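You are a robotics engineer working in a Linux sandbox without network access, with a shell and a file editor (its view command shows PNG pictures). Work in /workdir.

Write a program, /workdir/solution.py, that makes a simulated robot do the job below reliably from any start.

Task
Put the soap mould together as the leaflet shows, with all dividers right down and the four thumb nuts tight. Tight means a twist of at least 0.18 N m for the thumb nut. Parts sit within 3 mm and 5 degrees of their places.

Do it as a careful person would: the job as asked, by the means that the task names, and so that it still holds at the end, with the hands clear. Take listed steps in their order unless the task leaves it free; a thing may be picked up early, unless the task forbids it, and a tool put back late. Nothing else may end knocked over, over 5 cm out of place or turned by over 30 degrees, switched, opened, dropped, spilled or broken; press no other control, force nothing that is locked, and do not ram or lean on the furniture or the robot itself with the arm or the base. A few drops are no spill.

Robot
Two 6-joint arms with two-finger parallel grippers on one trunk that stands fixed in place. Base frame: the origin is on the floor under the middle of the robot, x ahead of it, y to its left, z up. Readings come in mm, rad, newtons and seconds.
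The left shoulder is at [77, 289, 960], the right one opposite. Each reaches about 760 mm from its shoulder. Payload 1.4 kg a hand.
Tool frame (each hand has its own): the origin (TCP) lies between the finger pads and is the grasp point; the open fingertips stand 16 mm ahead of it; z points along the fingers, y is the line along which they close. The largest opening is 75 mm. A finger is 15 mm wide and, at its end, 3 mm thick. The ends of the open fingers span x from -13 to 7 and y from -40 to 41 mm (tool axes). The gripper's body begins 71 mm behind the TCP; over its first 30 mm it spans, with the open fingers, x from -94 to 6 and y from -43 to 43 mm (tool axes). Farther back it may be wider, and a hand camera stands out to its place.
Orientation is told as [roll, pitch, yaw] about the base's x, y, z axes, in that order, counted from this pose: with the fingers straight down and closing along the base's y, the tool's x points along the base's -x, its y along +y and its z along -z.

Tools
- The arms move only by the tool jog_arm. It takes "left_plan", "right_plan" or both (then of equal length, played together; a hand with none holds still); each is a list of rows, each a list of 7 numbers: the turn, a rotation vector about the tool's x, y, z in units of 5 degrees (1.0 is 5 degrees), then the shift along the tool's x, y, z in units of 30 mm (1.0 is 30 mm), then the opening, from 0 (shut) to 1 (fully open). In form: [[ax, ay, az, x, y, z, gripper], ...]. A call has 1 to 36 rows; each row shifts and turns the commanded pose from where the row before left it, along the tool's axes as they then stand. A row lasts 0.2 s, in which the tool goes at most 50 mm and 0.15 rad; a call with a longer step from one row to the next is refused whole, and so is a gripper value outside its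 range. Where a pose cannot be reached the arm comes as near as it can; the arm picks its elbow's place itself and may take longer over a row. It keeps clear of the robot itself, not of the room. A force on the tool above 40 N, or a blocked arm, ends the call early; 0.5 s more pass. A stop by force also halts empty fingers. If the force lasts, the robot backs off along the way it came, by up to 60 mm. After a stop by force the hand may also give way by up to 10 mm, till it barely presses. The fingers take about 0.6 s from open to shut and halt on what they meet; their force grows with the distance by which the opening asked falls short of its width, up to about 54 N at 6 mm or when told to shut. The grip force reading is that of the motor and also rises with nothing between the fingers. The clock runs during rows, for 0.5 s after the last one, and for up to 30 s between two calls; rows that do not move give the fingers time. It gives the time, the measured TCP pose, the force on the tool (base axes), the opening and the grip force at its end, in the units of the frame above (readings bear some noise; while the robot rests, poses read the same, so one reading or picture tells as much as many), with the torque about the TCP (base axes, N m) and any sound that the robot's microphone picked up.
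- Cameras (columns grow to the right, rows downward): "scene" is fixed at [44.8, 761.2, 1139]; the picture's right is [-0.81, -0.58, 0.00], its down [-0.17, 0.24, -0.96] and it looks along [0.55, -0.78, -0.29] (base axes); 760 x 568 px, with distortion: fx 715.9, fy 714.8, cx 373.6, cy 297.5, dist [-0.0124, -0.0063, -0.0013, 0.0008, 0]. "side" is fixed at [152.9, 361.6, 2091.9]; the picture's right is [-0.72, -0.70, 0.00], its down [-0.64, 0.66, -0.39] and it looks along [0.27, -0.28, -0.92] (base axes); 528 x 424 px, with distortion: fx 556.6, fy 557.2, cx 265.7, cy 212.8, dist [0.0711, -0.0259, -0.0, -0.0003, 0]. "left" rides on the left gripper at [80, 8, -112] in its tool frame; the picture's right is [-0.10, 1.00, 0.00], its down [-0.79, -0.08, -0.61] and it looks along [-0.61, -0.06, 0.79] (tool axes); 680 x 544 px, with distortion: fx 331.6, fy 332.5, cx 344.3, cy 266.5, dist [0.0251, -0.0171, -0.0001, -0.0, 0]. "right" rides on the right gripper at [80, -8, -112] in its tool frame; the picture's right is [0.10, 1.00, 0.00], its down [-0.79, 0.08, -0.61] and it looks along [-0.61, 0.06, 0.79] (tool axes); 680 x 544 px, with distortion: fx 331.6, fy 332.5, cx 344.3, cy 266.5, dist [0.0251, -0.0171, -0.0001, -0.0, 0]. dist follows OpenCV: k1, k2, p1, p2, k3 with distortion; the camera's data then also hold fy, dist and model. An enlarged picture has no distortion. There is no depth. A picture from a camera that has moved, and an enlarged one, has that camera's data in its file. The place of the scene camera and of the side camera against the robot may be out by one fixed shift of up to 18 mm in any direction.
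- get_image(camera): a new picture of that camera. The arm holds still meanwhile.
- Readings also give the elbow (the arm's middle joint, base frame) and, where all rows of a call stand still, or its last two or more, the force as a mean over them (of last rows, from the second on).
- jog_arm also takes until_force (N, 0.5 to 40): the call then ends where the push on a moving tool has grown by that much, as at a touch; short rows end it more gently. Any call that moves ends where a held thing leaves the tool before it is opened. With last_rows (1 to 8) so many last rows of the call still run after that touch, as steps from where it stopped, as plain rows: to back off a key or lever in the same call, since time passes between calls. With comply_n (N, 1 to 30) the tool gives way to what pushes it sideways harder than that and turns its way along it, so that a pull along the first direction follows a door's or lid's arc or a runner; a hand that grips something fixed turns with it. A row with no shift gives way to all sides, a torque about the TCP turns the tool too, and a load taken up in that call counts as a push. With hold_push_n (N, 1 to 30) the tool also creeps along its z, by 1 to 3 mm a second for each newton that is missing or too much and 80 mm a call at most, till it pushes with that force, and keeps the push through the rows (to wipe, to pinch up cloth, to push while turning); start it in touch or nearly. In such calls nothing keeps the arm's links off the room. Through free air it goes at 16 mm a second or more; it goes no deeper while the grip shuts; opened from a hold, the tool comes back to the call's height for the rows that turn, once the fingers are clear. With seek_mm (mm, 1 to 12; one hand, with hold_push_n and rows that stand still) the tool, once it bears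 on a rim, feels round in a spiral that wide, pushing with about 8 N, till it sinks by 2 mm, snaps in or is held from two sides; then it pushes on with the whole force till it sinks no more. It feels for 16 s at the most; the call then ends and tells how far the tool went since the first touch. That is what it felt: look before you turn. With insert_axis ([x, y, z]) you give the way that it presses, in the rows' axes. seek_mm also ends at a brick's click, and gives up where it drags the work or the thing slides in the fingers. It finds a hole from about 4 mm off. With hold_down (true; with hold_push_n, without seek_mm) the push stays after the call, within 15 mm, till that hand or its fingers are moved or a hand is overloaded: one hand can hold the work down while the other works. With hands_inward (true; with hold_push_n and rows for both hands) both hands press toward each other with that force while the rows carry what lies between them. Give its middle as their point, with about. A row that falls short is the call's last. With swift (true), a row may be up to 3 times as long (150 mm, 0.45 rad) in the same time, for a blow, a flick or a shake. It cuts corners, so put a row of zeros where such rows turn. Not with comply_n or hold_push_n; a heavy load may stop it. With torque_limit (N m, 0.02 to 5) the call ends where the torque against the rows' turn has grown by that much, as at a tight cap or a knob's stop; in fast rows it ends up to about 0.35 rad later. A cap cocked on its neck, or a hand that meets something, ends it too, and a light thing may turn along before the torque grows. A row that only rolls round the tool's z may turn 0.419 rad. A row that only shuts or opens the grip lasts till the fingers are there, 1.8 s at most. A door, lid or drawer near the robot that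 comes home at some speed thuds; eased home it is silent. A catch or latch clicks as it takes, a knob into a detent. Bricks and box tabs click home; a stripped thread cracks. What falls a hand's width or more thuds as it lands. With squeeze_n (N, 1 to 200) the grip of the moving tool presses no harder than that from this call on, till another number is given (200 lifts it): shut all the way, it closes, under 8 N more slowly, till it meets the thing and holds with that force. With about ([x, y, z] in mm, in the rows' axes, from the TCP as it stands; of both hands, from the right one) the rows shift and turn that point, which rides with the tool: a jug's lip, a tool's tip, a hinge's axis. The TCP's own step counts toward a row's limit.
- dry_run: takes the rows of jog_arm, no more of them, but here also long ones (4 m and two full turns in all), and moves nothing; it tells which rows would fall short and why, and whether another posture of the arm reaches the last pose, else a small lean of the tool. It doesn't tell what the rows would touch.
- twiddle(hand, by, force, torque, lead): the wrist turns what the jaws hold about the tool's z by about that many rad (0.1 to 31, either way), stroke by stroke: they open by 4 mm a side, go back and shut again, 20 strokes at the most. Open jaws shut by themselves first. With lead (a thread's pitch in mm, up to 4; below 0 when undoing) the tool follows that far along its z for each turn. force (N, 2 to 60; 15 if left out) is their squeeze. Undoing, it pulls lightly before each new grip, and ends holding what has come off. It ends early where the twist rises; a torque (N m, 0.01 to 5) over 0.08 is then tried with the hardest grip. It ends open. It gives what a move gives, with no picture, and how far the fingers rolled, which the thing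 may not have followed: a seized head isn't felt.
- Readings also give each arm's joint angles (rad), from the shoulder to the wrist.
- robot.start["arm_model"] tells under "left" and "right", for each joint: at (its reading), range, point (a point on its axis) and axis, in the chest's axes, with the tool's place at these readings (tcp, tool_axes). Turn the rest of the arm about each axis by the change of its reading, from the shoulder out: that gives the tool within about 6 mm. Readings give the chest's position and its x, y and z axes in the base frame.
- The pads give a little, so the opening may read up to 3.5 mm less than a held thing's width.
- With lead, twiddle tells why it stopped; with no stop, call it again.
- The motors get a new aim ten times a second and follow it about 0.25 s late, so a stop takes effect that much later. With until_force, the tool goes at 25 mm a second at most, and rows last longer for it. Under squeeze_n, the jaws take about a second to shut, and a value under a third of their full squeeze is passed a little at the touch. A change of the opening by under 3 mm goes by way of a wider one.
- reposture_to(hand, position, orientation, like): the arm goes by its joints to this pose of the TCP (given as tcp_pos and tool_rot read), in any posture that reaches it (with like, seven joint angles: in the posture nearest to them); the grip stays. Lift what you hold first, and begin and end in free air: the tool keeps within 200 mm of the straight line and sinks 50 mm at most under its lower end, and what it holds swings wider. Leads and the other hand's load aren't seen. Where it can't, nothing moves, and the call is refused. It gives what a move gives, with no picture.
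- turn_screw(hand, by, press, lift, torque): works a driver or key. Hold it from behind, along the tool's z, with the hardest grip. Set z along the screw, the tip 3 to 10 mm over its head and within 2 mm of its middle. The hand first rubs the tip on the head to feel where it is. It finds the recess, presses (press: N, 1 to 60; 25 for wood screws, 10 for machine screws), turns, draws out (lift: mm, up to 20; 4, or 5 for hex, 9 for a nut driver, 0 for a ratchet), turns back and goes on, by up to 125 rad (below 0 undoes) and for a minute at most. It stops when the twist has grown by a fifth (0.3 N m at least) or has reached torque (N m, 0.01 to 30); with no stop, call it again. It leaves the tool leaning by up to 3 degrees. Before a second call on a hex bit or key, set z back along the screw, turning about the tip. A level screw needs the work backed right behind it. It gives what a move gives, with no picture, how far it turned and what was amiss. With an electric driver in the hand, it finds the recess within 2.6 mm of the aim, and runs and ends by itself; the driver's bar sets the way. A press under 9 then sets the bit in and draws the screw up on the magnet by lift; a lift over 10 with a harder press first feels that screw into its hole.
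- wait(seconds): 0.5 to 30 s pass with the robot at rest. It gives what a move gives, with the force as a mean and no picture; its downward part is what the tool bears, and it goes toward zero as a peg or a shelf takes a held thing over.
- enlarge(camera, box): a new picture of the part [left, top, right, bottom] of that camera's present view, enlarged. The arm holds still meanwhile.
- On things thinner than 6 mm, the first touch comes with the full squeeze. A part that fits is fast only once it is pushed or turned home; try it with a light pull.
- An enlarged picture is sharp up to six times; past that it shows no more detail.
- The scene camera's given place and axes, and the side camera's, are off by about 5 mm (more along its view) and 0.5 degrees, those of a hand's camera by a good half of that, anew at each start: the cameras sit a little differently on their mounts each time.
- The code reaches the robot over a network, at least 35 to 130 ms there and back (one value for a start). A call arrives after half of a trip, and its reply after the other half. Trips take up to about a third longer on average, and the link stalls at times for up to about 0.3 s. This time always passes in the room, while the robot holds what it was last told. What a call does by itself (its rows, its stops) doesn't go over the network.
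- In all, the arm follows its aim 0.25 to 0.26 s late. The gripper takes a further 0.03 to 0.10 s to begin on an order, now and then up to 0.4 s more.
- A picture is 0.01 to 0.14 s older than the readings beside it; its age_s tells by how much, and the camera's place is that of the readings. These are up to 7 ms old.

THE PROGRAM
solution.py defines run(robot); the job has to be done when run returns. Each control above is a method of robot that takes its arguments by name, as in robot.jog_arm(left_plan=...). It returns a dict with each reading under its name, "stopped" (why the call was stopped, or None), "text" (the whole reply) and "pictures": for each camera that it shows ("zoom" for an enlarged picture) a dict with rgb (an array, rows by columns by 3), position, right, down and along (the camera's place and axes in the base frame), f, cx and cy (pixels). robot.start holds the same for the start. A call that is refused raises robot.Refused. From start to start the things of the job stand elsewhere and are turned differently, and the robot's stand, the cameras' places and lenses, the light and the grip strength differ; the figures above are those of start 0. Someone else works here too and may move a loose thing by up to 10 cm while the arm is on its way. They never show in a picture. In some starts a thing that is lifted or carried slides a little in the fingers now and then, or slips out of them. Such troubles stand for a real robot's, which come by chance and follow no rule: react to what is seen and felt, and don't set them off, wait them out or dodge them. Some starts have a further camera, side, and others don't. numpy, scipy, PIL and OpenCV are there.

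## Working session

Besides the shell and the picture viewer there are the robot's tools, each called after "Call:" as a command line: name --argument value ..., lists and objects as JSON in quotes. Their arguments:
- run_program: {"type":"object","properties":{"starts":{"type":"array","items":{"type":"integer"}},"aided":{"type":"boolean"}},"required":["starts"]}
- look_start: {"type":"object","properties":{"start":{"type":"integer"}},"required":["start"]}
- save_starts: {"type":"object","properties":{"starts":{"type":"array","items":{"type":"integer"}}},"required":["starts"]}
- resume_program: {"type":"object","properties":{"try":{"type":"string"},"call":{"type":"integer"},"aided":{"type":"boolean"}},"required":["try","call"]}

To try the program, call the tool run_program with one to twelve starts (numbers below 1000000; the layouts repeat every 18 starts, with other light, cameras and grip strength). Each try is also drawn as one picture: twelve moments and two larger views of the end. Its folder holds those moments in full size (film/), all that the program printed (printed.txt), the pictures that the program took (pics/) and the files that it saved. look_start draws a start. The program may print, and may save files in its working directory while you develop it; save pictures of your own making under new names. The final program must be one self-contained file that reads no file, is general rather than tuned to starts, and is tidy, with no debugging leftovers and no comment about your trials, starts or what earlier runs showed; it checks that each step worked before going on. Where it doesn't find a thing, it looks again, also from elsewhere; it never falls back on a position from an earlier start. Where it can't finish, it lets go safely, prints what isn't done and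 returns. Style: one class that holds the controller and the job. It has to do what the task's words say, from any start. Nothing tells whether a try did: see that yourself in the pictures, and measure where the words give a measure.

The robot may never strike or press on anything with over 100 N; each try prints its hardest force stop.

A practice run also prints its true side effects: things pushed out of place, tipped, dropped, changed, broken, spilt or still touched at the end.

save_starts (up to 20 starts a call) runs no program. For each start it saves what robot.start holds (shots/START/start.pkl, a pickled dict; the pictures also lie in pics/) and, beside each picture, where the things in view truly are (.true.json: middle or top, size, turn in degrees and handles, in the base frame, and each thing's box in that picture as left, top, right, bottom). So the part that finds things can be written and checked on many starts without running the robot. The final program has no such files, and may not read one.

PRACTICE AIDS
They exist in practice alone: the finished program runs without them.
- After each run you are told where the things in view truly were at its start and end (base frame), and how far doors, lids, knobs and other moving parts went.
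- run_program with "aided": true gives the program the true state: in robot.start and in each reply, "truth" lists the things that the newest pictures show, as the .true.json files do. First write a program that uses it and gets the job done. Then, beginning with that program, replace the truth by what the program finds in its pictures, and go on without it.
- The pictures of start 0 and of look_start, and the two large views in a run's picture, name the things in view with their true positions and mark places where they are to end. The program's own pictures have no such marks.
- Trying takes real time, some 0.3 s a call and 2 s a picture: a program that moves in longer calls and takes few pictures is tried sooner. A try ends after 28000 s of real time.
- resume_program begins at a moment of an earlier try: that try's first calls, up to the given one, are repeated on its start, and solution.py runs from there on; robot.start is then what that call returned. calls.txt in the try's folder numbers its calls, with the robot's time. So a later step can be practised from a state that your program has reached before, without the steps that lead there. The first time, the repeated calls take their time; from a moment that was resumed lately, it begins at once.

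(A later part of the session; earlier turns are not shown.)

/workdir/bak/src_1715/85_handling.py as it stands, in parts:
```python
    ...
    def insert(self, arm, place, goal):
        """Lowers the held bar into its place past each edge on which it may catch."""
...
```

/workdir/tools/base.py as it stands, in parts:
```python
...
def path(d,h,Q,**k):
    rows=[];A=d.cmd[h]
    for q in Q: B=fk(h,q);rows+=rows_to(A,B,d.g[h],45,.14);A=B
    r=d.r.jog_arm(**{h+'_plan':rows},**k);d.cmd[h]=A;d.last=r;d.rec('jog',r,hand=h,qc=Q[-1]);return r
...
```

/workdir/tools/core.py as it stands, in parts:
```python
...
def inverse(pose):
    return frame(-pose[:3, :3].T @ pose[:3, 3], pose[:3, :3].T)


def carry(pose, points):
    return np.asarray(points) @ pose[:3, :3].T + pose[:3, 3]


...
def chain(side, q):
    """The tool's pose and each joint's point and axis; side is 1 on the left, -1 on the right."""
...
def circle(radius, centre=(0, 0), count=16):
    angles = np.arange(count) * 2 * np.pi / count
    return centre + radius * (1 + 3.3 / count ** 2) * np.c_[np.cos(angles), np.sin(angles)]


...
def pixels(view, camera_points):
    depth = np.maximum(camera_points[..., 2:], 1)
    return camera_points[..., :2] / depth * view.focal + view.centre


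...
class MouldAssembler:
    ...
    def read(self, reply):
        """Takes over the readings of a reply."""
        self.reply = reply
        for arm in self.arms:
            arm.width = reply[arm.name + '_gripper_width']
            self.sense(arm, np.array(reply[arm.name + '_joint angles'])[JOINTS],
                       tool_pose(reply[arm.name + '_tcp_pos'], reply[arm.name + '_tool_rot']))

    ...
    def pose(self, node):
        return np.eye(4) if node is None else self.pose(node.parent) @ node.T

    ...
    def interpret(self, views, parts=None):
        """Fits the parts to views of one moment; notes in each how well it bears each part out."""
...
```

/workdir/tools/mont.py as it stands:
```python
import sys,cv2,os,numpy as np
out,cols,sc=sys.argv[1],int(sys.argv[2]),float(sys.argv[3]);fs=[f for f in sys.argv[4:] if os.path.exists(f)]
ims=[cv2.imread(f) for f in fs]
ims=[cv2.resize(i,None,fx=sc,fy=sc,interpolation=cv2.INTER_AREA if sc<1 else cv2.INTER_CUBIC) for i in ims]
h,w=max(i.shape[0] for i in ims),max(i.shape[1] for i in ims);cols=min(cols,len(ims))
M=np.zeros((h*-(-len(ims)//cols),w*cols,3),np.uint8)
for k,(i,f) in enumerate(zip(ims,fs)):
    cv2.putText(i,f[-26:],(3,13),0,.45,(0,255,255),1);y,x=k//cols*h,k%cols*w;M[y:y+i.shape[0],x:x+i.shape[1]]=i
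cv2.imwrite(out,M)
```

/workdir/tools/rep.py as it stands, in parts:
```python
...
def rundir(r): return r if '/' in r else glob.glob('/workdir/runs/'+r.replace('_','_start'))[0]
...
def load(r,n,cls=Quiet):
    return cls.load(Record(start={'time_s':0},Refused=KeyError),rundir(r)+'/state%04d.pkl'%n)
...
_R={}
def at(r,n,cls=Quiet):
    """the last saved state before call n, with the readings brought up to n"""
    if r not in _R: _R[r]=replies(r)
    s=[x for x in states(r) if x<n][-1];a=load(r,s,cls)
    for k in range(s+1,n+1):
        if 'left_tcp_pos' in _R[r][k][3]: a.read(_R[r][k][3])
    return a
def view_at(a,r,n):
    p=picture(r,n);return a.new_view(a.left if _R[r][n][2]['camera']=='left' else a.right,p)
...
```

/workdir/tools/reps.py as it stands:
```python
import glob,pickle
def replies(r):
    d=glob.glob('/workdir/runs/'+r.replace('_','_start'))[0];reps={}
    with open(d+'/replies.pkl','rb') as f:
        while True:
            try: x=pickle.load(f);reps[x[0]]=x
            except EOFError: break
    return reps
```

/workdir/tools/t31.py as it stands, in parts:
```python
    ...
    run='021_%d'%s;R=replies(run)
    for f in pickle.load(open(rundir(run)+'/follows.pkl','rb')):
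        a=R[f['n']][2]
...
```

```bash
cd /workdir && python3 tools/ctx.py 022_49 110 130 | cut -c1-170; python3 tools/ctx.py 022_49 174 196 | grep -E 'look|seen|SETB' | cut -c1-170; d=$(ls -d runs/022_start49*); python3 tools/mont.py v/m.jpg 3 0.75 $d/o0111_l.jpg $d/o0130_l.jpg $d/o0130_r.jpg $d/o0165_l.jpg $d/o0178_l.jpg $d/o0178_r.jpg
```

```text
110 258 l 10 op32  -> [584 290 825] w 31.2 g 0.1 F [-12   0   1] 
      111 look left lo 0.64/105 SHAKEN long divider table left
112 261 l 9 op32  -> [588 295 804] w 31.2 g 0.0 F [-14   0   1] 
113 262 l 5 op32  -> [584 290 824] w 31.2 g 0.1 F [-1  1 -4] 
114 265 l 8 op32  -> [585 293 804] w 31.2 g 0.1 F [ 1 -1  2] 
115 266 l 5 op32  -> [584 290 825] w 31.2 g 0.0 F [ 2  1 -3] 
116 269 l 8 op32  -> [584 292 806] w 31.2 g 0.1 F [-4  0  3] 
117 271 l 9 op32  -> [589 301 779] w 31.2 g 0.0 F [ 0 -1  3] 
118 272 l 2 op0 5 -> [589 300 780] w 18.3 g 0.1 F [-4  0 -2] 
119 273 l 2 op0 5 -> [588 300 780] w 13.2 g 5.9 F [-2  1  0] 
120 274 l 2 op0 5 -> [588 300 780] w 13.2 g 5.4 F [-2  0  0] 
      120 gripped 13.2 [-0.95 0.17 0.47 0. -0. 0. ]
121 278 l 14 op0  -> [588 296 785] w 12.9 g 5.1 F [-13   4  -4] 
122 282 l 14 op0  -> [586 344 799] w 12.6 g 4.3 F [15 -2 -3] 
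123 283 l 5 op0  -> [585 350 804] w 12.6 g 6.0 F [12 -4 -1] 
124 284 l 2 op0 200 -> [583 348 803] w 11.4 g 59.9 F [-2  0 -1] 
125 286 l 7 op0  -> [583 347 842] w 11.4 g 60.7 F [ 0  0 -5] 
126 294 l 36 op0  -> [433  46 873] w 11.4 g 59.5 F [11 -8  0] 
127 296 l 5 op0  -> [425  33 872] w 11.4 g 59.7 F [12 -8  0] 
128 301 r 24 op0  -> [310 -78 949] w 0.0 g 40.8 F [4 1 2] 
      130 look left si 0.43/65 ba 0.92/173 si 0.75/131
      130 look right si 0.27/126 ba 0.65/212 si 0.47/55
      130 seen [[0.1, 3.3, 70.1], [0.2, 5.0, 79.0]] [ 0. 0. -0. 0. 0. -0.]
      130 SETBACK the side has turned in the fingers
      178 look left lo 0.69/43 ba 0.14/154 en 0.29/150 si 0.19/133 si 0.19/135
      178 look right lo 0.94/181 ba 0.17/128 en 0.40/140 en 0.16/59 si 0.17/55 si 0.09/98
      178 seen [[-8.1, 2.1, 68.5], [-7.9, 0.3, 78.9]] [-1.89 -0.11 0.15 0. -0. -0. ]
      178 SETBACK the base is not where it was
      184 look left bo 0.21/317 en 0.23/55 en 0.36/53 sh 0.72/61 sh 0.18/59 SHAKEN board short divider short divider nut table left
      189 look left bo 0.20/451 ba 0.92/167 SHAKEN board long divider nut nut table left
      190 look right bo 0.32/258 ba 0.89/229 nu 0.35/34 SHAKEN board nut table right
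      192 look left bo 0.26/327 ba 0.88/75
      193 look right ba 0.88/39 SHAKEN nut table right
      195 look left ba 0.90/128
      196 look right ba 0.88/65
```

View /workdir/v/m.jpg

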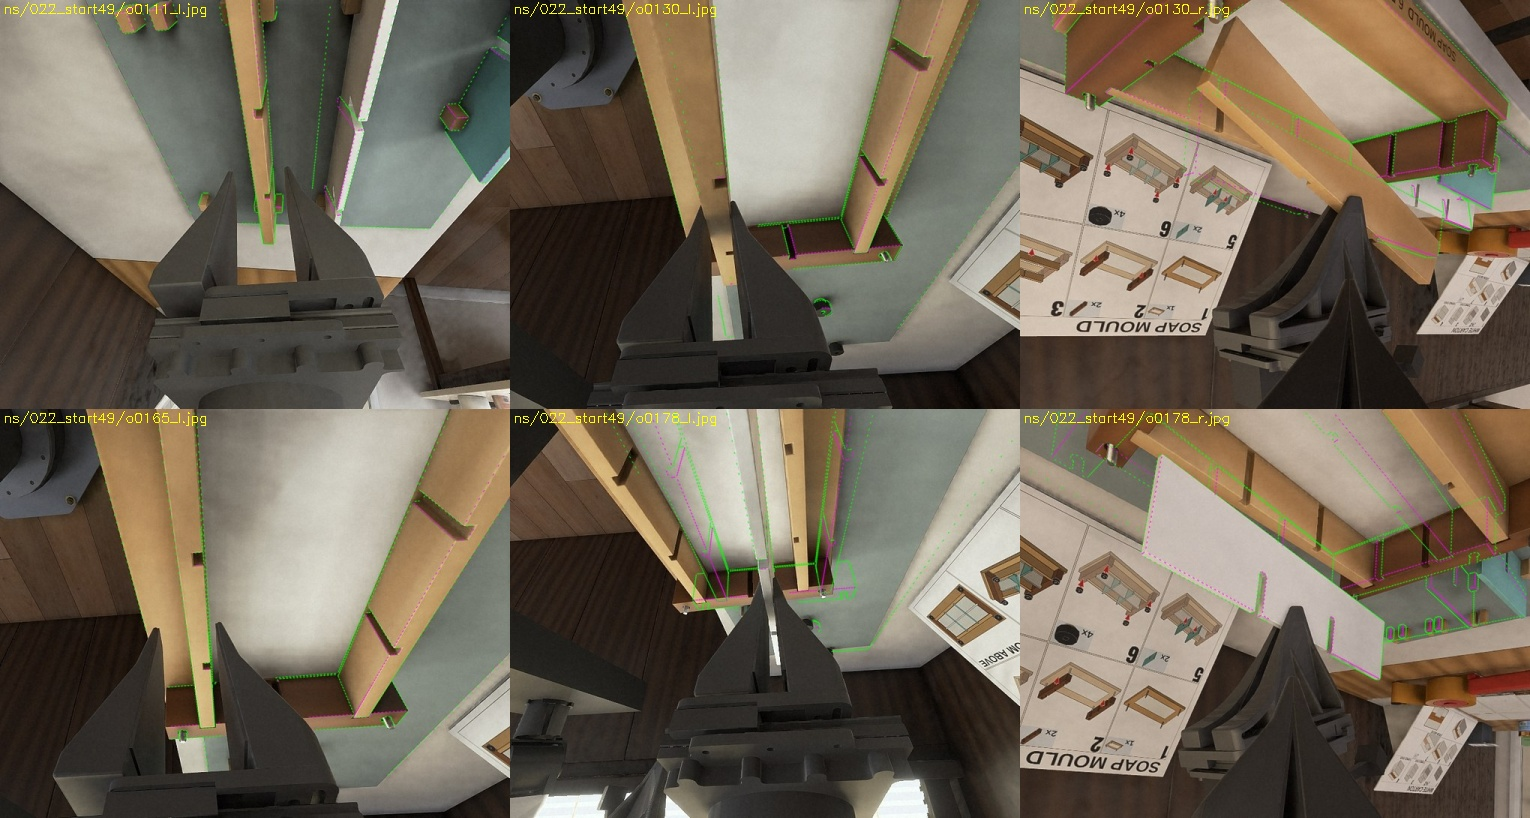

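```bash
cd /workdir && python3 tools/ctx.py 022_49 165 176 | cut -c1-170; d=$(ls -d runs/022_start49*); ls $d; grep -E '^ +(board|base)' $d/log.txt; python3 tools/mont.py v/m.jpg 2 0.75 $d/o0169_l.jpg $d/o0184_l.jpg
```

```text
      165 look left ba 0.85/182
      165 seen [[1.8, -0.3, 1.0], [1.8, -0.8, -0.3]] [ 1.52 -0.65 0.37 0. -0.01 0. ]
      165 plan long divider left True 0.6 0.0 [ 0. 0. 15.] 0.41
166 380 r 24 op0  -> [ 302 -329 1003] w 0.0 g 41.2 F [-4  0 -4] 
167 388 l 36 op23  -> [487 249 868] w 23.4 g 0.1 F [ 8 -3 -1] 
168 390 l 9 op23  -> [511 281 834] w 23.4 g 0.0 F [-1  0  3] 
      169 look left lo 0.65/129
170 394 l 9 op23  -> [516 289 817] w 23.4 g 0.0 F [-8  1  1] 
171 396 l 9 op23  -> [523 302 794] w 23.4 g 0.2 F [-8 -1  1] 
172 397 l 2 op0 200 -> [522 302 795] w 7.8 g 60.4 F [1 1 1] 
      172 gripped 7.8 [-1.97 1.15 -0.38 -0. -0. 0.02]
173 399 l 7 op0  -> [497 304 798] w 5.7 g 60.0 F [  7  -1 -15] 
174 407 l 36 op0  -> [464 141 906] w 4.2 g 59.9 F [-10   5  -3] 
175 411 l 16 op0  -> [482  40 887] w 4.2 g 59.9 F [-11   6  -2] 
176 415 r 18 op0  -> [385 -59 984] w 0.0 g 41.6 F [0 0 3] 
calls.txt
film
film.png
follows.pkl
log.txt
o0005_l.jpg
o0006_r.jpg
o0008_l.jpg
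o0009_r.jpg
o0011_l.jpg
o0012_r.jpg
o0014_l.jpg
o0016_r.jpg
o0024_l.jpg
o0025_r.jpg
o0028_r.jpg
o0038_l.jpg
o0038_r.jpg
o0041_l.jpg
o0041_r.jpg
o0050_r.jpg
o0053_r.jpg
o0065_l.jpg
o0065_r.jpg
o0072_l.jpg
o0072_r.jpg
o0080_r.jpg
o0083_l.jpg
o0095_l.jpg
o0095_r.jpg
o0100_l.jpg
o0100_r.jpg
o0107_l.jpg
o0111_l.jpg
o0130_l.jpg
o0130_r.jpg
o0136_l.jpg
o0138_l.jpg
o0150_l.jpg
o0150_r.jpg
o0155_l.jpg
o0155_r.jpg
o0161_l.jpg
o0161_r.jpg
o0165_l.jpg
o0169_l.jpg
o0178_l.jpg
o0178_r.jpg
o0184_l.jpg
o0189_l.jpg
o0190_r.jpg
o0192_l.jpg
o0193_r.jpg
o0195_l.jpg
o0196_r.jpg
o0199_l.jpg
o0207_l.jpg
o0207_r.jpg
o0212_l.jpg
o0212_r.jpg
o0219_l.jpg
o0222_r.jpg
o0230_l.jpg
o0230_r.jpg
o0237_l.jpg
o0237_r.jpg
o0241_l.jpg
o0241_r.jpg
o0247_l.jpg
o0247_r.jpg
o0253_l.jpg
o0253_r.jpg
o0259_l.jpg
o0259_r.jpg
o0264_l.jpg
o0264_r.jpg
o0269_l.jpg
o0269_r.jpg
o0274_l.jpg
o0274_r.jpg
o0280_l.jpg
o0280_r.jpg
o0285_l.jpg
o0285_r.jpg
o0293_r.jpg
o0298_l.jpg
o0308_l.jpg
o0308_r.jpg
o0311_l.jpg
o0311_r.jpg
o0319_l.jpg
o0322_r.jpg
o0341_l.jpg
o0349_l.jpg
o0349_r.jpg
o0354_l.jpg
o0354_r.jpg
o0357_l.jpg
o0357_r.jpg
o0373_l.jpg
o0387_l.jpg
o0391_l.jpg
o0404_r.jpg
o0416_l.jpg
o0416_r.jpg
o0423_l.jpg
o0423_r.jpg
o0426_l.jpg
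o0426_r.jpg
o0442_r.jpg
o0456_r.jpg
o0470_r.jpg
o0484_r.jpg
o0498_r.jpg
o0512_r.jpg
o0526_r.jpg
o0540_r.jpg
o0547_l.jpg
o0562_l.jpg
o0579_l.jpg
o0584_l.jpg
o0597_r.jpg
o0607_l.jpg
o0607_r.jpg
o0612_l.jpg
o0612_r.jpg
o0615_l.jpg
o0615_r.jpg
o0631_r.jpg
o0645_r.jpg
o0653_r.jpg
o0671_r.jpg
o0681_l.jpg
o0681_r.jpg
o0688_l.jpg
o0688_r.jpg
o0692_l.jpg
o0692_r.jpg
o0697_l.jpg
o0697_r.jpg
o0713_r.jpg
o0716_l.jpg
o0717_r.jpg
o0719_l.jpg
o0720_r.jpg
o0722_l.jpg
o0723_r.jpg
o0725_l.jpg
o0726_r.jpg
o0729_l.jpg
o0730_l.jpg
pics
printed.txt
replies.pkl
solution.py
state0012.pkl
state0025.pkl
state0034.pkl
state0050.pkl
state0061.pkl
state0080.pkl
state0091.pkl
state0107.pkl
state0125.pkl
state0130.pkl
state0136.pkl
state0146.pkl
state0165.pkl
state0173.pkl
state0178.pkl
state0184.pkl
state0196.pkl
state0203.pkl
state0219.pkl
state0226.pkl
state0241.pkl
state0247.pkl
state0253.pkl
state0259.pkl
state0264.pkl
state0269.pkl
state0274.pkl
state0293.pkl
state0304.pkl
state0319.pkl
state0330.pkl
state0336.pkl
state0345.pkl
state0359.pkl
state0401.pkl
state0412.pkl
state0428.pkl
state0542.pkl
state0577.pkl
state0594.pkl
state0603.pkl
state0617.pkl
state0669.pkl
state0677.pkl
state0692.pkl
state0699.pkl
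state0714.pkl
state0726.pkl
state0731.pkl
   board True [550.8  -0.6 746. ] [ -0.1   0.  -89.4] 0 
   base True [580.6  -0.2 761.5] [ -0.   -0.  -89.5] 0 
   board True [512.9  11.7 745.8] [ -0.2   0.  -84.7] 0 
   base True [440.1  33.  761.7] [ -0.1   0.  -84.9] 0 
   board True [512.2  11.8 745.7] [ -0.3   0.  -84.6] 0 
   base True [422.6  23.1 761.7] [ -0.3   0.  -87. ] 0 
   board True [512.1  12.8 745.7] [ -0.3   0.  -84.7] 0 
   base True [422.5  24.3 761.7] [ -0.3   0.  -87.1] 0 
```

View /workdir/v/m.jpg

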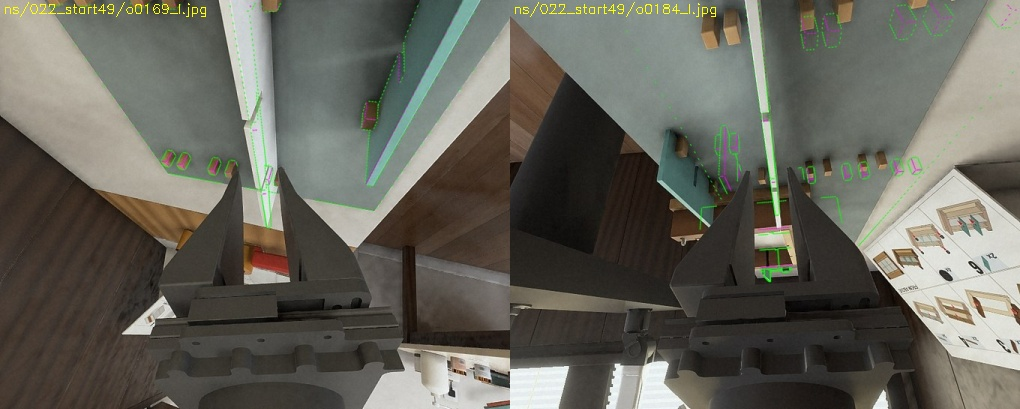

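```bash
cd /workdir && python3 - <<'EOF'
import json,glob
for s in range(18):
    f=glob.glob('shots/%d/pics/*scene*.true.json'%s)+glob.glob('shots/%d/*scene*.true.json'%s)
    d=json.load(open(f[0]))
    if s==13: print(json.dumps(d)[:900])
EOF
d=$(ls -d runs/022_start49*); python3 tools/mont.py v/m.jpg 2 1.0 $d/o0008_l.jpg $d/o0083_l.jpg $d/o0111_l.jpg $d/o0169_l.jpg
```

```text
{"time_s": 0.0, "things": [{"name": "mould base", "centre": [584.0, 6.0, 779.0], "size": [280.0, 200.0, 65.0], "yaw": -89.0, "tilt": 0, "foot_top_z": [746.0, 811.0], "box": [226, 270, 468, 413]}, {"name": "mould end", "centre": [704.0, -343.0, 766.0], "size": [190.0, 22.0, 40.0], "yaw": -54.0, "tilt": 6, "foot_top_z": [740.0, 792.0], "box": [400, 231, 423, 282]}, {"name": "mould side", "centre": [504.0, 305.0, 766.0], "size": [231.0, 12.0, 40.0], "yaw": -88.0, "tilt": 0, "foot_top_z": [746.0, 786.0], "box": [153, 395, 320, 549]}, {"name": "short divider", "centre": [449.0, 243.0, 774.0], "size": [118.0, 5.0, 56.0], "yaw": -89.0, "tilt": 0, "foot_top_z": [746.0, 802.0], "box": [290, 395, 364, 498]}, {"name": "mould end", "centre": [423.0, -222.0, 766.0], "size": [190.0, 22.0, 40.0], "yaw": 86.0, "tilt": 0, "foot_top_z": [746.0, 786.0], "box": [496, 277, 570, 346]}, {"name": "mould side", 
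```

View /workdir/v/m.jpg

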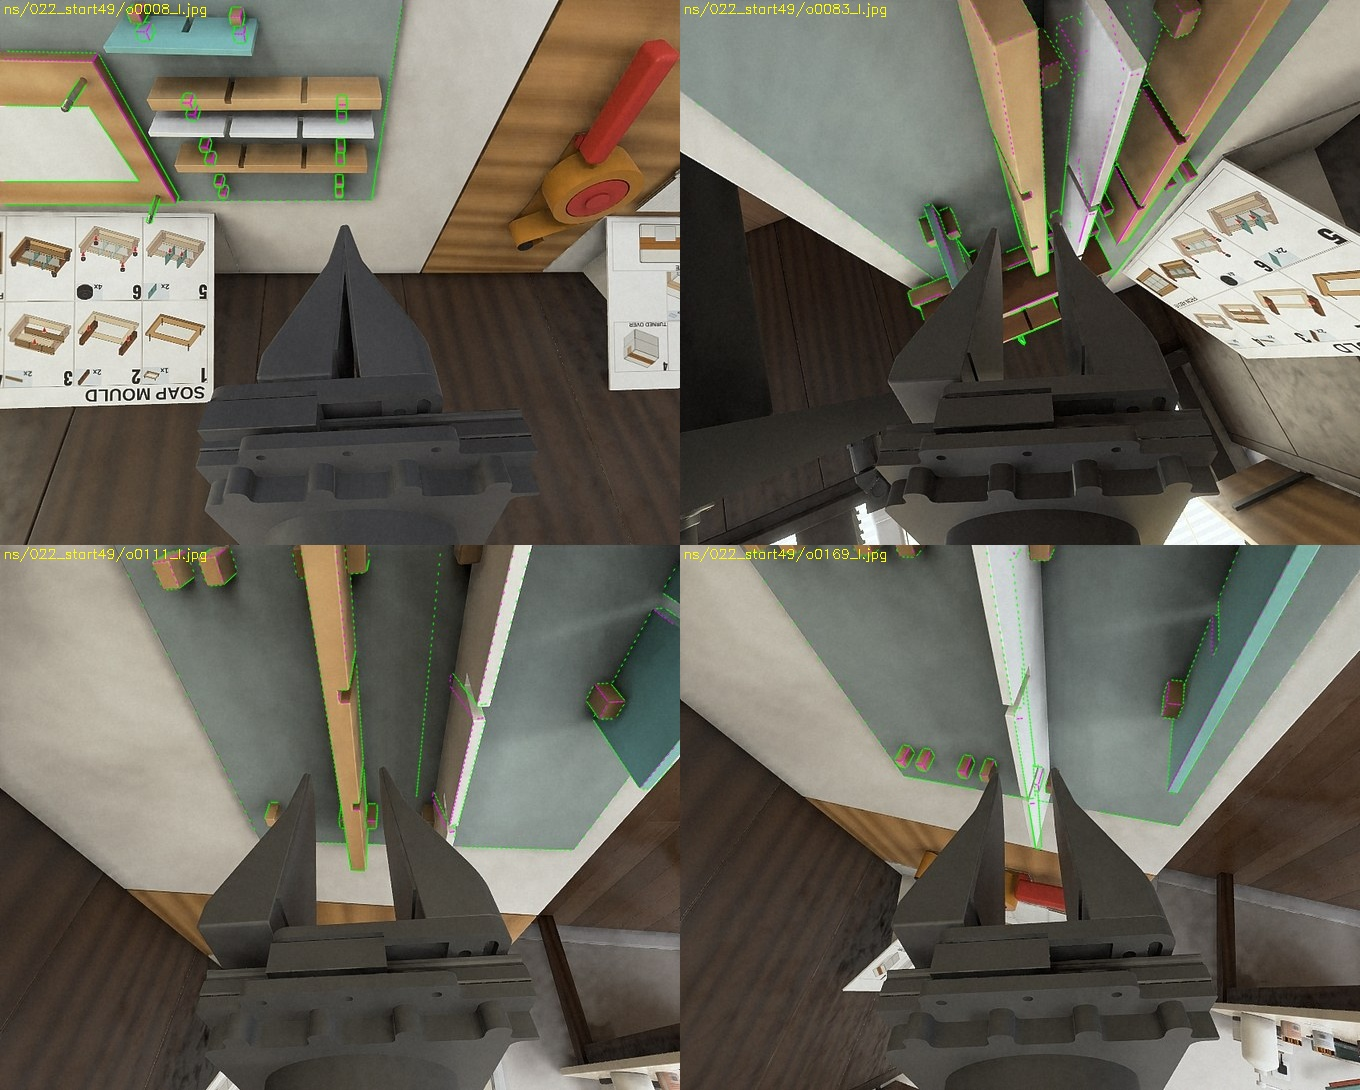

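```bash
cd /workdir && cat > tools/t47.py <<'EOF'
import sys,glob;sys.path.insert(0,'/workdir/tools')
from reps import replies
import numpy as np
for d in sorted(glob.glob('/workdir/runs/%s_start*'%sys.argv[1])):
    r=d.split('/')[-1].replace('start','');R=replies(r);L=open(d+'/log.txt').read().split('\n')
    ns=[n for n,x in R.items() if x[2].get('squeeze_n')==int(sys.argv[2]) and R[n+1][2].get('squeeze_n')!=int(sys.argv[2])]
    for n in ns:
        plan=[l for l in L if ' plan ' in l and int(l.split()[0])<n][-1].split()
        h='left' if 'left_plan' in R[n][2] else 'right'
        print(r,n,' '.join(plan[3:8]),plan[-1][:5],np.round(R[n][3][h+'_tcp_pos']).astype(int),'roll/pitch',np.round(R[n][3][h+'_tool_rot'][:2],2),'elbow',R[n][3][h+'_joint angles'][3])
        print('     ',' | '.join('%s w%.1f F%s%s'%(np.round(np.subtract(R[k][3][h+'_tcp_pos'],R[n][3][h+'_tcp_pos'])).astype(int),R[k][3][h+'_gripper_width'],np.round(R[k][3][h+'_force']).astype(int),'STOP'*bool(R[k][3]['stopped'])) for k in range(n,n+6) if R[k][1]=='jog_arm'))
EOF
python3 tools/t47.py 022 5
```

```text
022_36 103 side left True 4.7 3.2 -0.41 [591 321 786] roll/pitch [-0.21  0.44] elbow 0.799
      [0 0 0] w15.3 F[-4 -1  1] | [  0 -10  26] w0.0 F[1 0 0]STOP | [ 3 -8 90] w0.0 F[ 1  0 -4] | [-259 -192  258] w0.0 F[ 6 -3  3]
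022_36 131 side left False 4.8 1.5 0.209 [590 314 778] roll/pitch [-0.08 -0.19] elbow 0.817
      [0 0 0] w13.3 F[1 0 0] | [ 0 -4  7] w12.9 F[-14   3  -4] | [ 0 36 17] w13.3 F[ 2 -3 -4] | [-1 51 19] w12.9 F[-1 -4 -5] | [-5 48 18] w11.6 F[3 0 0] | [-3 49 59] w11.2 F[ 0  0 -4]
022_36 177 side left True 2.8 5.2 0.209 [641 322 775] roll/pitch [-0.27 -0.19] elbow 0.756
      [0 0 0] w17.7 F[0 0 0] | [-2 -5 16] w13.6 F[-2  0  0]STOP | [-3 -5 52] w11.6 F[-9  0  1]STOP
022_36 209 side left True 2.6 5.2 0.209 [641 318 776] roll/pitch [-0.28 -0.19] elbow 0.794
      [0 0 0] w17.7 F[ 1 -1  0] | [-6 -6 22] w1.0 F[4 0 0]STOP | [ 5 -6 84] w0.0 F[1 0 2] | [-260 -127  184] w0.0 F[ 8 -3  2]
022_36 233 side left True 2.6 5.2 0.209 [641 324 778] roll/pitch [-0.27 -0.19] elbow 0.757
      [0 0 0] w17.3 F[-8  0  1] | [-2 -8 17] w12.9 F[-1  1 -5] | [-3 52 17] w12.9 F[-4 -2  0] | [-4 51 17] w11.6 F[2 0 0] | [-16  54  26] w11.6 F[ -6   1 -12] | [-159 -232  102] w10.9 F[14 -3  1]
022_49 120 side left True 1.7 1.5 0.209 [588 300 780] roll/pitch [-0.1  -0.22] elbow 0.883
      [0 0 0] w13.2 F[-2  0  0] | [ 0 -4  6] w12.9 F[-13   4  -4] | [-3 44 19] w12.6 F[15 -2 -3] | [-3 50 24] w12.6 F[12 -4 -1] | [-5 48 23] w11.4 F[-2  0 -1] | [-5 48 63] w11.4 F[ 0  0 -5]
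```

```bash
cd /workdir && python3 tools/ctx.py 022_51 25 70 | cut -c1-150; grep -E '^(2[6-9]|3[0-3]) .* go ' runs/022_start51*/log.txt
```

```text
      25 look right ba 0.91/305
      25 plan end right True 1.0 1.6 [ 0. -0. -7.] -0.20
26 70 l 16 op26  -> [ 300  329 1001] w 26.5 g 0.1 F [ 5 -2  3] 
27 76 r 27 op42  -> [ 625 -299  840] w 41.6 g 0.0 F [-11   0   0] 
      28 look right SHAKEN board end end table right
29 78 r 10 op42  -> [ 638 -302  820] w 41.6 g 0.0 F [-15   1   0] 
30 81 r 9 op42  -> [ 650 -305  797] w 41.6 g 0.8 F [-7  2  4] 
31 82 r 2 op0 200 -> [ 655 -305  811] w 0.0 g 39.2 F [-14   0   0] 
      31 gripped 0.0 [ 0.36 15.58 -9.67 -0.06 0. 0.01]
32 83 r 2 op42  -> [ 655 -305  813] w 42.1 g 0.1 F [-11   0  -2] 
33 85 r 7 op42  -> [ 641 -299  859] w 42.1 g 0.2 F [ 2  0 -3] 
      33 SETBACK the hand missed the end
34 87 r 7 op42  -> [ 631 -300  894] w 42.1 g 0.0 F [-10   0  -8] 
35 95 l 33 op0  -> [380 190 959] w 0.0 g 0.0 F [-6  3 -3] 
35 95 r 33 op0  -> [ 372 -193  962] w 0.0 g 38.1 F [7 2 2] 
      36 look left ba 0.95/372
      37 look right ba 0.86/87
38 101 l 25 op0  -> [399 250 991] w 0.0 g 0.0 F [ 7 -2  2] 
38 101 r 25 op0  -> [ 399 -253  990] w 0.0 g 38.4 F [6 2 3] 
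      39 look left ba 0.95/219
      40 look right ba 0.86/72
41 105 l 13 op0  -> [ 419  369 1018] w 0.0 g 0.1 F [-8 -3 -5] 
41 105 r 13 op0  -> [ 419 -370 1019] w 0.0 g 38.3 F [-8  3 -4] 
      42 look left ba 0.94/194
      43 look right ba 0.88/100
44 109 l 15 op0  -> [ 330  131 1040] w 0.0 g 0.0 F [ 5 -2  3] 
44 109 r 15 op0  -> [ 330 -133 1041] w 0.0 g 38.3 F [7 3 4] 
      45 look left ba 0.96/568
      46 look right ba 0.92/492
      46 trials end 0.76 [ 602.5 -317.5] [0.67 0.65]
      46 trials end 0.75 [ 615. -320.] [0.81 0.93]
      46 found end 0.93
      46 trials nut 0.62 [550. 282.5] [0.45 0.4 ]
      46 trials nut 0.44 [ 450. -100.] [0.45 0.4 0.17 0.13]
      46 trials nut 0.40 [ 507.5 -380. ] [0.45 0.4 0.17 0.13 0.41 0.37]
      46 trials nut 0.40 [630. 305.] [0.45 0.4 0.17 0.13 0.41 0.37 0.34 0.28]
      46 plan end right False 2.5 0.0 [0. 0. 7.] -0.20
47 120 l 16 op0  -> [ 300  329 1001] w 0.0 g 0.1 F [ 6 -1  4] 
48 125 r 23 op40  -> [ 478 -363  833] w 40.0 g 0.1 F [0 1 3] 
      49 look right
50 127 r 9 op40  -> [ 478 -365  813] w 40.0 g 0.1 F [1 1 3] 
51 129 r 5 op40  -> [ 480 -360  835] w 40.0 g 0.0 F [ 1 -1 -4] 
52 131 r 8 op40  -> [ 481 -364  815] w 40.0 g 0.0 F [1 1 3] 
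53 134 r 9 op40  -> [ 480 -368  787] w 40.0 g 0.0 F [0 1 3] 
54 135 r 2 op0 200 -> [ 480 -367  789] w 21.6 g 51.4 F [-3  0  0] 
      54 gripped 21.6 [ 1.23 -0.56 0.35 0. 0. -0. ]
55 137 r 7 op0  -> [ 482 -367  825] w 21.6 g 51.4 F [ 0 -1 -5] 
      55 SETBACK there is no free way for the right arm
56 140 r 10 op0  -> [ 481 -367  886] w 21.6 g 50.2 F [ 0  0 -6] 
      56 SETBACK there is no free way for the right arm
      56 SETBACK there is no free way for the right arm
      56 SETBACK there is no free way for the right arm
      56 SETBACK there is no free way for the right arm
      56 SETBACK there is no free way for the right arm
      56 SETBACK there is no free way for the right arm
57 153 r 36 op0  -> [ 506 -209  975] w 21.6 g 51.5 F [-13  -2  -6] 
58 157 r 13 op0  -> [ 574 -180  821] w 21.6 g 50.3 F [-13  -4  -1] 
59 159 r 10 op0  -> [ 573 -183  788] w 21.6 g 51.2 F [2 0 5] 
60 160 r 2 op40  -> [ 574 -184  790] w 39.8 g 0.1 F [0 0 0] 
61 162 r 7 op40  -> [ 575 -195  838] w 39.8 g 0.1 F [ 4  1 -3] 
      62 look right ba 0.79/149
63 165 r 9 op40  -> [ 581 -193  892] w 39.8 g 0.0 F [-15  -3  -3] 
64 171 r 28 op40  -> [ 302 -334  999] w 39.8 g 0.0 F [6 0 4] 
26 69.5   go l 15 [-2  2  1  0  0 -3] [-202 -295   77  137  -20 -104] [-0.4  0.7 -0.7]
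27 75.5   go r 26 [  2 -10  12 -10  -2  -1] [-277  299 -387  107   66  544] [0.5 1.2 2. ]
29 78.4   go r 9 [  0   5 -14  15   9   2] [ -1  59 -85  27   7   0] [-1.1 -1.5  0.8]
30 80.8   go r 8 [-4  4 -9 52  8 -4] [ -3  13   3 -15   2  -3] [-10.9  -3.6  -2.6]
33 85.3   go r 6 [  3  13  -5 -23 -11  -2] [  4 -13 -17  31   1   4] [ 5.   3.7 -3.8]
```

```bash
cd /workdir && d=$(ls -d runs/022_start51*); python3 tools/mont.py v/m.jpg 3 0.75 $d/o0016_r.jpg $d/o0028_r.jpg $d/o0046_r.jpg; python3 - <<'EOF'
import json,glob
for s in range(18):
    th={}
    for f in glob.glob('shots/%d/pics/*.true.json'%s):
        for t in json.load(open(f))['things']: th[tuple(t['centre'])]=t
    print(s,' '.join('%s(%d,%d,%d/%d%s)'%(t['name'].split()[-1][:4] if 'div' not in t['name'] else t['name'][:2],*t['centre'],t['yaw'],' T%d'%t['tilt'] if t['tilt'] else '') for t in sorted(th.values(),key=lambda t:t['name']) if t['name'].split()[-1] in('end','side') or 'long' in t['name'] or t['tilt'] and 'nut' in t['name'] or 'nut' in t['name'] and (t['centre'][0]>600 or abs(t['centre'][1])>400)))
EOF
```

```text
0 lo(530,321,774/-89) end(721,-286,765/-136 T4) end(585,-238,766/-78) side(650,323,766/-89) side(590,322,766/-89) nut(576,-446,748/-110)
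1 lo(486,373,774/-90) end(694,-196,764/160 T3) end(419,-387,764/67 T3) side(680,426,764/59 T4) side(546,373,766/-90) nut(622,-313,755/-131)
2 lo(486,273,774/-90) end(673,-305,765/33 T3) end(549,-302,766/93) side(703,225,764/9 T2) side(546,273,766/-90) nut(590,-436,755/157)
3 lo(531,335,774/-91) end(678,-330,766/-72) end(583,-256,766/-91) side(728,307,765/3 T2) side(481,409,766/91)
4 lo(472,266,774/-89) end(630,-426,766/61) end(616,-288,766/-180) side(672,319,750/-108 T93) side(532,266,766/-89) nut(508,-405,755/47)
5 lo(486,323,774/-90) end(630,-357,766/-96) end(571,-323,766/87) side(606,323,766/-90) side(546,323,766/-90)
6 lo(438,365,774/-91) end(631,-260,764/-132 T3) end(491,-225,766/-91) side(618,424,765/-63 T5) side(498,365,766/-91) nut(529,-435,748/175)
7 lo(476,233,774/-89) end(608,-391,766/80) end(545,-356,766/-89) side(619,310,766/-103) side(536,234,766/-89) nut(429,-433,755/140)
8 lo(486,373,774/-90) end(530,-408,760/158) end(531,-234,766/95) side(715,411,764/-139 T2) side(546,373,766/-90)
9 lo(443,372,774/-90) end(652,-196,764/-24 T3) end(504,-218,766/-90) side(587,387,766/158) side(302,291,760/-83)
10 lo(425,373,774/-89) end(436,-374,763/-5 T20) end(554,-229,766/-141) side(545,375,766/-89) side(485,374,766/-89)
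11 lo(493,291,774/-91) end(658,-348,765/-66 T6) end(552,-363,766/97) side(459,296,766/93) side(682,322,764/63 T4) nut(491,-463,748/-175)
12 lo(436,273,774/-90) end(593,-381,766/80) end(351,-459,766/-124 T4) side(685,331,763/-139 T2) side(496,273,766/-90) nut(509,-474,752/1 T90)
13 lo(528,300,774/-89) end(704,-343,766/-54 T6) end(423,-222,766/86) side(504,305,766/-88) side(588,301,766/-89) nut(602,-416,755/178)
14 lo(436,386,774/-90) end(639,-238,764/129 T3) end(498,-204,766/-90) side(556,386,766/-90) side(496,386,766/-90) nut(453,-347,751/-21 T42)
15 lo(524,381,774/-90) end(629,-308,766/93) end(476,-361,765/-89 T3) side(708,438,760/-88) side(584,382,766/-90) nut(521,-362,752/-5 T90)
16 lo(436,373,774/-90) end(477,-393,764/-30 T4) end(637,-190,764/160 T3) side(650,408,764/-46 T3) side(496,373,766/-90)
17 lo(486,373,774/-90) end(626,-310,766/100) end(546,-217,766/-90) side(350,322,760/-91) side(647,433,766/-140 T4)
```

View /workdir/v/m.jpg

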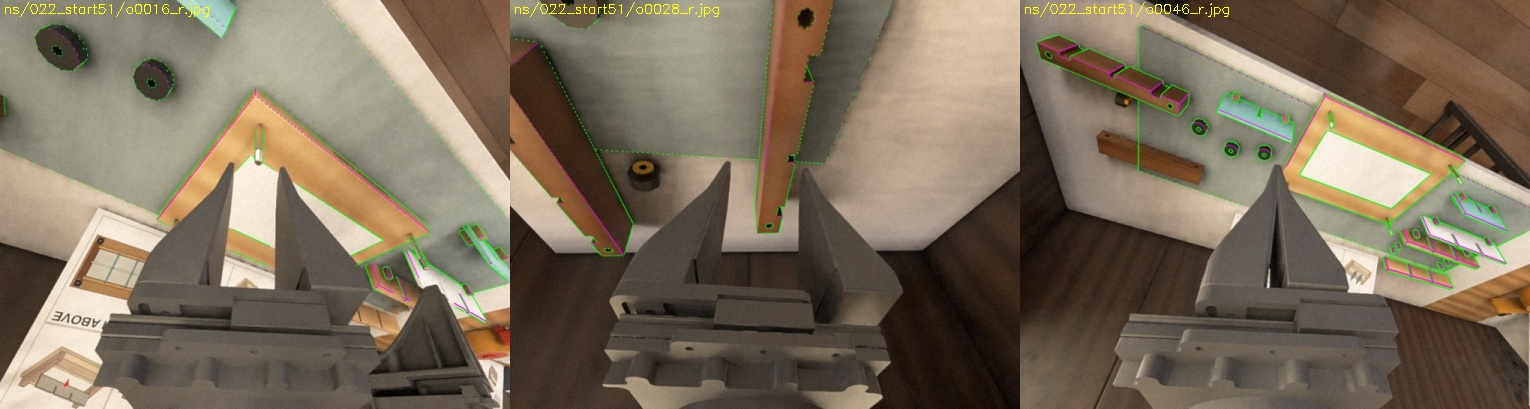

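```bash
cd /workdir && d=$(ls -d runs/022_start51*); ls $d/film; cat > tools/t48.py <<'EOF'
import sys;sys.path.insert(0,'/workdir/tools')
from rep import *
r='022_51'
for n in (12,25,33,46):
    a=load(r,n)
    for p in a.kit:
        if p.name=='end': T=a.pose(p);print(n,p.known,T[:3,3].round(1),np.degrees(Rotation.from_matrix(T[:3,:3]).as_euler('xyz')).round(1))
    print('  board',a.pose(a.board)[:3,3].round(1),'arm err',(a.right.T[:3,3]-chain(-1,a.right.q)[0][:3,3]).round(1),a.right.errors[:6].round(3)*1000,a.right.errors[24:].round(1))
a=at(r,28);print(a.right.T[:3].round(2));v=view_at(a,r,28);a.interpret([v]);print(a.right.T[:3].round(2),v.seen.values())
for p in a.kit:
    if p.name=='end': T=a.pose(p);print(p.known,T[:3,3].round(1),np.degrees(Rotation.from_matrix(T[:3,:3]).as_euler('xyz')).round(1),(inverse(a.right.T)@T)[:3,3].round(1))
for n in (29,30,31):
    a.read(rep_:=__import__('rep')._R[r][n][3]);p=min([p for p in a.kit if p.name=='end'],key=lambda p:-a.pose(p)[0,3]);print(n,(inverse(a.right.T)@a.pose(p))[:3,3].round(1))
EOF
python3 tools/t48.py
```

```text
00_0s.png
01_16s.png
02_49s.png
03_54s.png
04_69s.png
05_81s.png
06_95s.png
07_109s.png
08_127s.png
09_135s.png
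10_162s.png
11_171s.png
12 True [ 458.9 -367.4  765.1] [-0.4 -3.3 90.2]
12 True [ 612.7 -317.5  765.5] [179.5  -0.2  92.7]
  board [532.5  78.7 746. ] arm err [-14.5   5.   -0.2] [-17.   8.  -3. 102.   3. -54.] [11.3  3.1 -5.5]
25 True [ 461.6 -366.6  765.2] [-0.4 -3.3 90.3]
25 True [ 615.4 -316.5  765.5] [179.6  -0.1  92.8]
  board [534.7  79.7 745.9] arm err [ -0.8 -23.8 -12. ] [-17.  -2.  -7. 110.   8. -55.] [14.6  3.5 -7.3]Traceback (most recent call last):
  File "/workdir/tools/t48.py", line 5, in <module>
    a=load(r,n)
  File "/workdir/tools/rep.py", line 20, in load
    return cls.load(Record(start={'time_s':0},Refused=KeyError),rundir(r)+'/state%04d.pkl'%n)
           ~~~~~~~~^^^^^^^^^^^^^^^^^^^^^^^^^^^^^^^^^^^^^^^^^^^^^^^^^^^^^^^^^^^^^^^^^^^^^^^^^^
  File "<string>", line 53, in load
FileNotFoundError: [Errno 2] No such file or directory: '/workdir/runs/022_start51/state0033.pkl'
```

```bash
cd /workdir && sed -i 's/(12,25,33,46)/(46,)/' tools/t48.py && python3 tools/t48.py; d=$(ls -d runs/022_start51*); python3 tools/mont.py v/m.jpg 3 0.8 $d/film/04_69s.png $d/film/05_81s.png $d/film/06_95s.png
```

```text
46 True [ 464.4 -367.8  765.3] [ 0.2 -2.8 90. ]
46 True [ 614.1 -318.9  756.2] [-89.8   0.1  90. ]
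  board [537.2  78.9 745.9] arm err [ -3.  -18.9  -8.3] [-18.   4.  -1. 104.   7. -55.] [14.2  3.1 -5. ]
[[  -0.02    0.99    0.12  609.27]
 [   0.98    0.05   -0.2  -304.77]
 [  -0.2     0.11   -0.97  825.61]]
[[  -0.03    0.99    0.11  607.07]
 [   0.98    0.05   -0.19 -304.15]
 [  -0.2     0.1    -0.97  824.03]] dict_values([(0.9465869412626878, 49), (0.0, 0), (0.9510137821416303, 123), (0.9150410676660129, 141), (0.0, 0), (0.0, 0), (0.0, 0), (0.0, 0), (0.0, 0), (0.0, 0), (0.0, 0), (0.4472351972722832, 13)])
True [ 469.4 -367.   765.1] [ 0.4 -2.2 90.3] [ -45.8 -145.9   54.5]
True [ 623.2 -315.8  764.5] [-179.5    0.4   92.8] [-0.1  9.4 62. ]
29 [-0.1 -2.4 39.9]
30 [ -1.2 -12.1  14.9]
31 [  0.9 -17.9  23.5]
```

View /workdir/v/m.jpg

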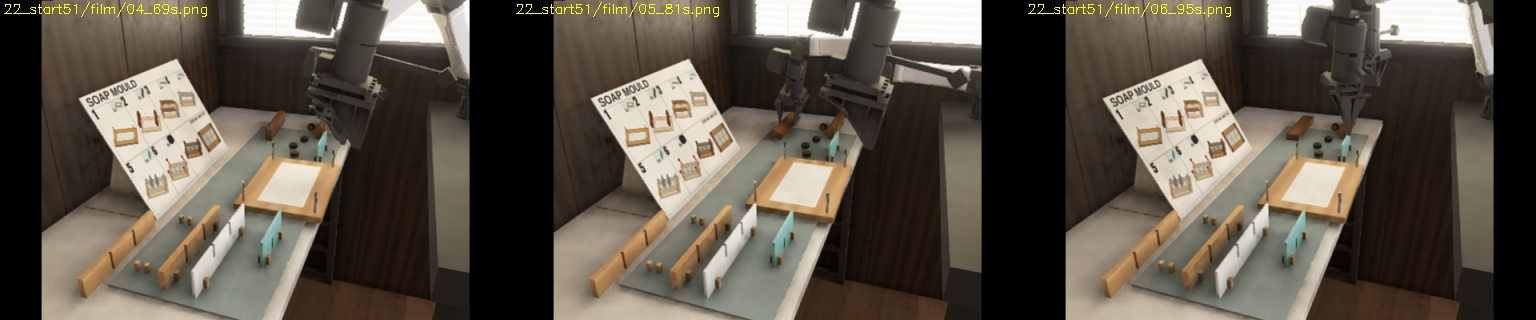

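```bash
cd /workdir && cat > tools/t49.py <<'EOF'
import sys;sys.path.insert(0,'/workdir/tools')
from rep import *
ims=[]
for r,n in [('022_51',28),('022_36',28),('022_39',28),('022_40',28),('022_43',28),('022_44',28),('022_46',28),('022_50',28)]:
    a=at(r,n);v=view_at(a,r,n);a.interpret([v]);arm=v.arm
    im=cv2.resize(v.rgb[:,:,::-1],None,fx=2,fy=2)
    for way in (1,-1):
        pts=np.array([(7,way*arm.width/2,z) for z in (16,0,-30,-60)]+[(-8,way*arm.width/2,16)])
        for p in pixels(v,carry(inverse(arm.camera.T),pts)): cv2.circle(im,tuple((2*p+.5).astype(int).tolist()),3,(0,0,255),-1)
    ims.append(im[380:760,500:880]);print(r,arm.camera.T[:3,3].round(1),np.sqrt(np.diag(a.cov)[arm.camera.at]).round(3))
cv2.imwrite('v/m.jpg',np.vstack([np.hstack(ims[:4]),np.hstack(ims[4:])]))
EOF
python3 tools/t49.py
```

```text
022_51 [  78.7   -5.7 -111.7] [0.98 1.17 1.39 0.   0.   0.  ]
022_36 [  77.7   -7.8 -110.4] [0.71 1.04 1.21 0.   0.   0.  ]
022_39 [  78.3   -9.1 -111.7] [0.72 1.06 1.2  0.   0.   0.  ]
022_40 [  81.3   -5.3 -112.4] [0.94 0.92 1.15 0.   0.   0.  ]
022_43 [  80.5   -7.9 -114.4] [0.74 0.99 1.27 0.   0.   0.  ]
022_44 [  81.    -7.5 -112.3] [0.71 1.09 0.88 0.   0.   0.  ]
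022_46 [  78.1   -7.6 -112.2] [0.89 0.93 1.24 0.   0.   0.  ]
022_50 [  81.4   -6.8 -112.5] [0.77 1.04 1.37 0.   0.   0.  ]
```

View /workdir/v/m.jpg

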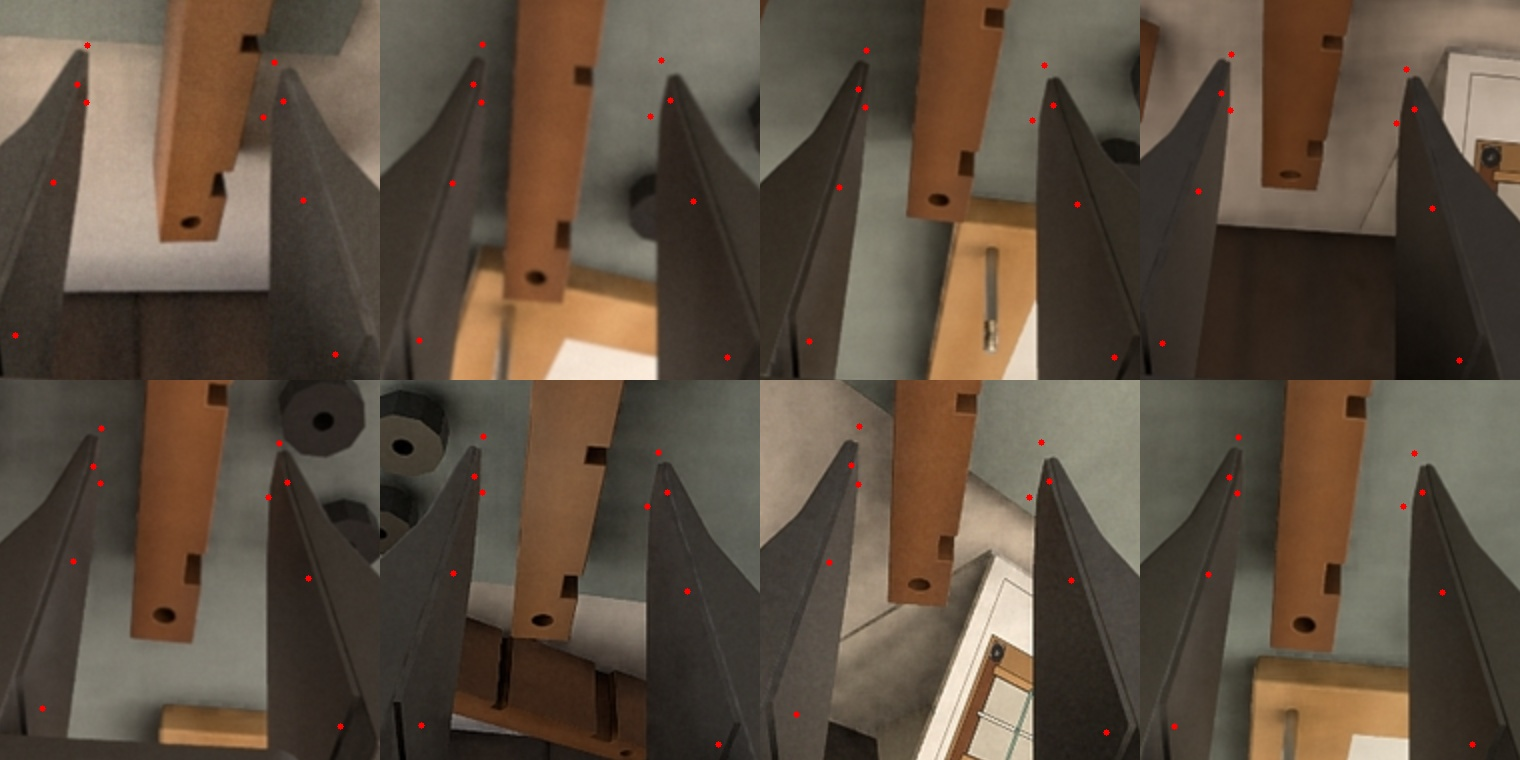

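```bash
cd /workdir && cat > tools/t50.py <<'EOF'
import sys;sys.path.insert(0,'/workdir/tools')
from rep import *
import rep
r=sys.argv[1];F=pickle.load(open(rundir(r)+'/follows.pkl','rb'));R=replies(r)
for f in F:
    if int(sys.argv[2])<=f['n']<=int(sys.argv[3]):
        print(f['n'],'start',f['start'].round(3).tolist(),'lag',(f['lag']*1e3).round().astype(int).tolist())
        print(((f['path']-f['start'])*1e3).round().astype(int).T);print('  end',((f['q']-f['start'])*1e3).round(),'aim',((f['aim']-f['start'])*1e3).round())
EOF
python3 tools/t50.py 022_51 29 30
```

```text
29 start [-0.02, 1.093, 0.728, 1.077, 1.758, 1.541] lag [[6, 22, 12, 13, 13, 12], [-6, -31, -18, -11, -13, -12]]
[[   0    0   -1   -1   -1   -2   -2   -2   -2]
 [   3   13   29   48   70   92  111  125  129]
 [  -4  -16  -36  -62  -91 -122 -150 -169 -176]
 [   2    5   10   16   24   34   42   49   51]
 [   1    2    4    7   10   13   15   16   17]
 [   0    0    0    0   -1   -1   -1   -1   -1]]
  end [  -2.  125. -162.   36.    8.   -3.] aim [  -8.  159. -194.   64.   30.   -1.]
30 start [-0.022, 1.218, 0.566, 1.113, 1.766, 1.539] lag [[6, 26, 12, 25, 20, 12], [-5, -31, -29, -11, -13, -12]]
[[  0  -1  -3  -5  -7  -8  -9 -10]
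 [  1   5  10  18  25  32  37  39]
 [  2   5   9  13  16  18  19  19]
 [ -1  -7 -16 -27 -37 -44 -50 -51]
 [  0   1   2   4   5   6   7   7]
 [  0  -2  -3  -5  -7  -9 -10 -11]]
  end [  -6.   35.   28. -103.   -1.   -7.] aim [-15.  73.  31. -62.  27. -23.]
```

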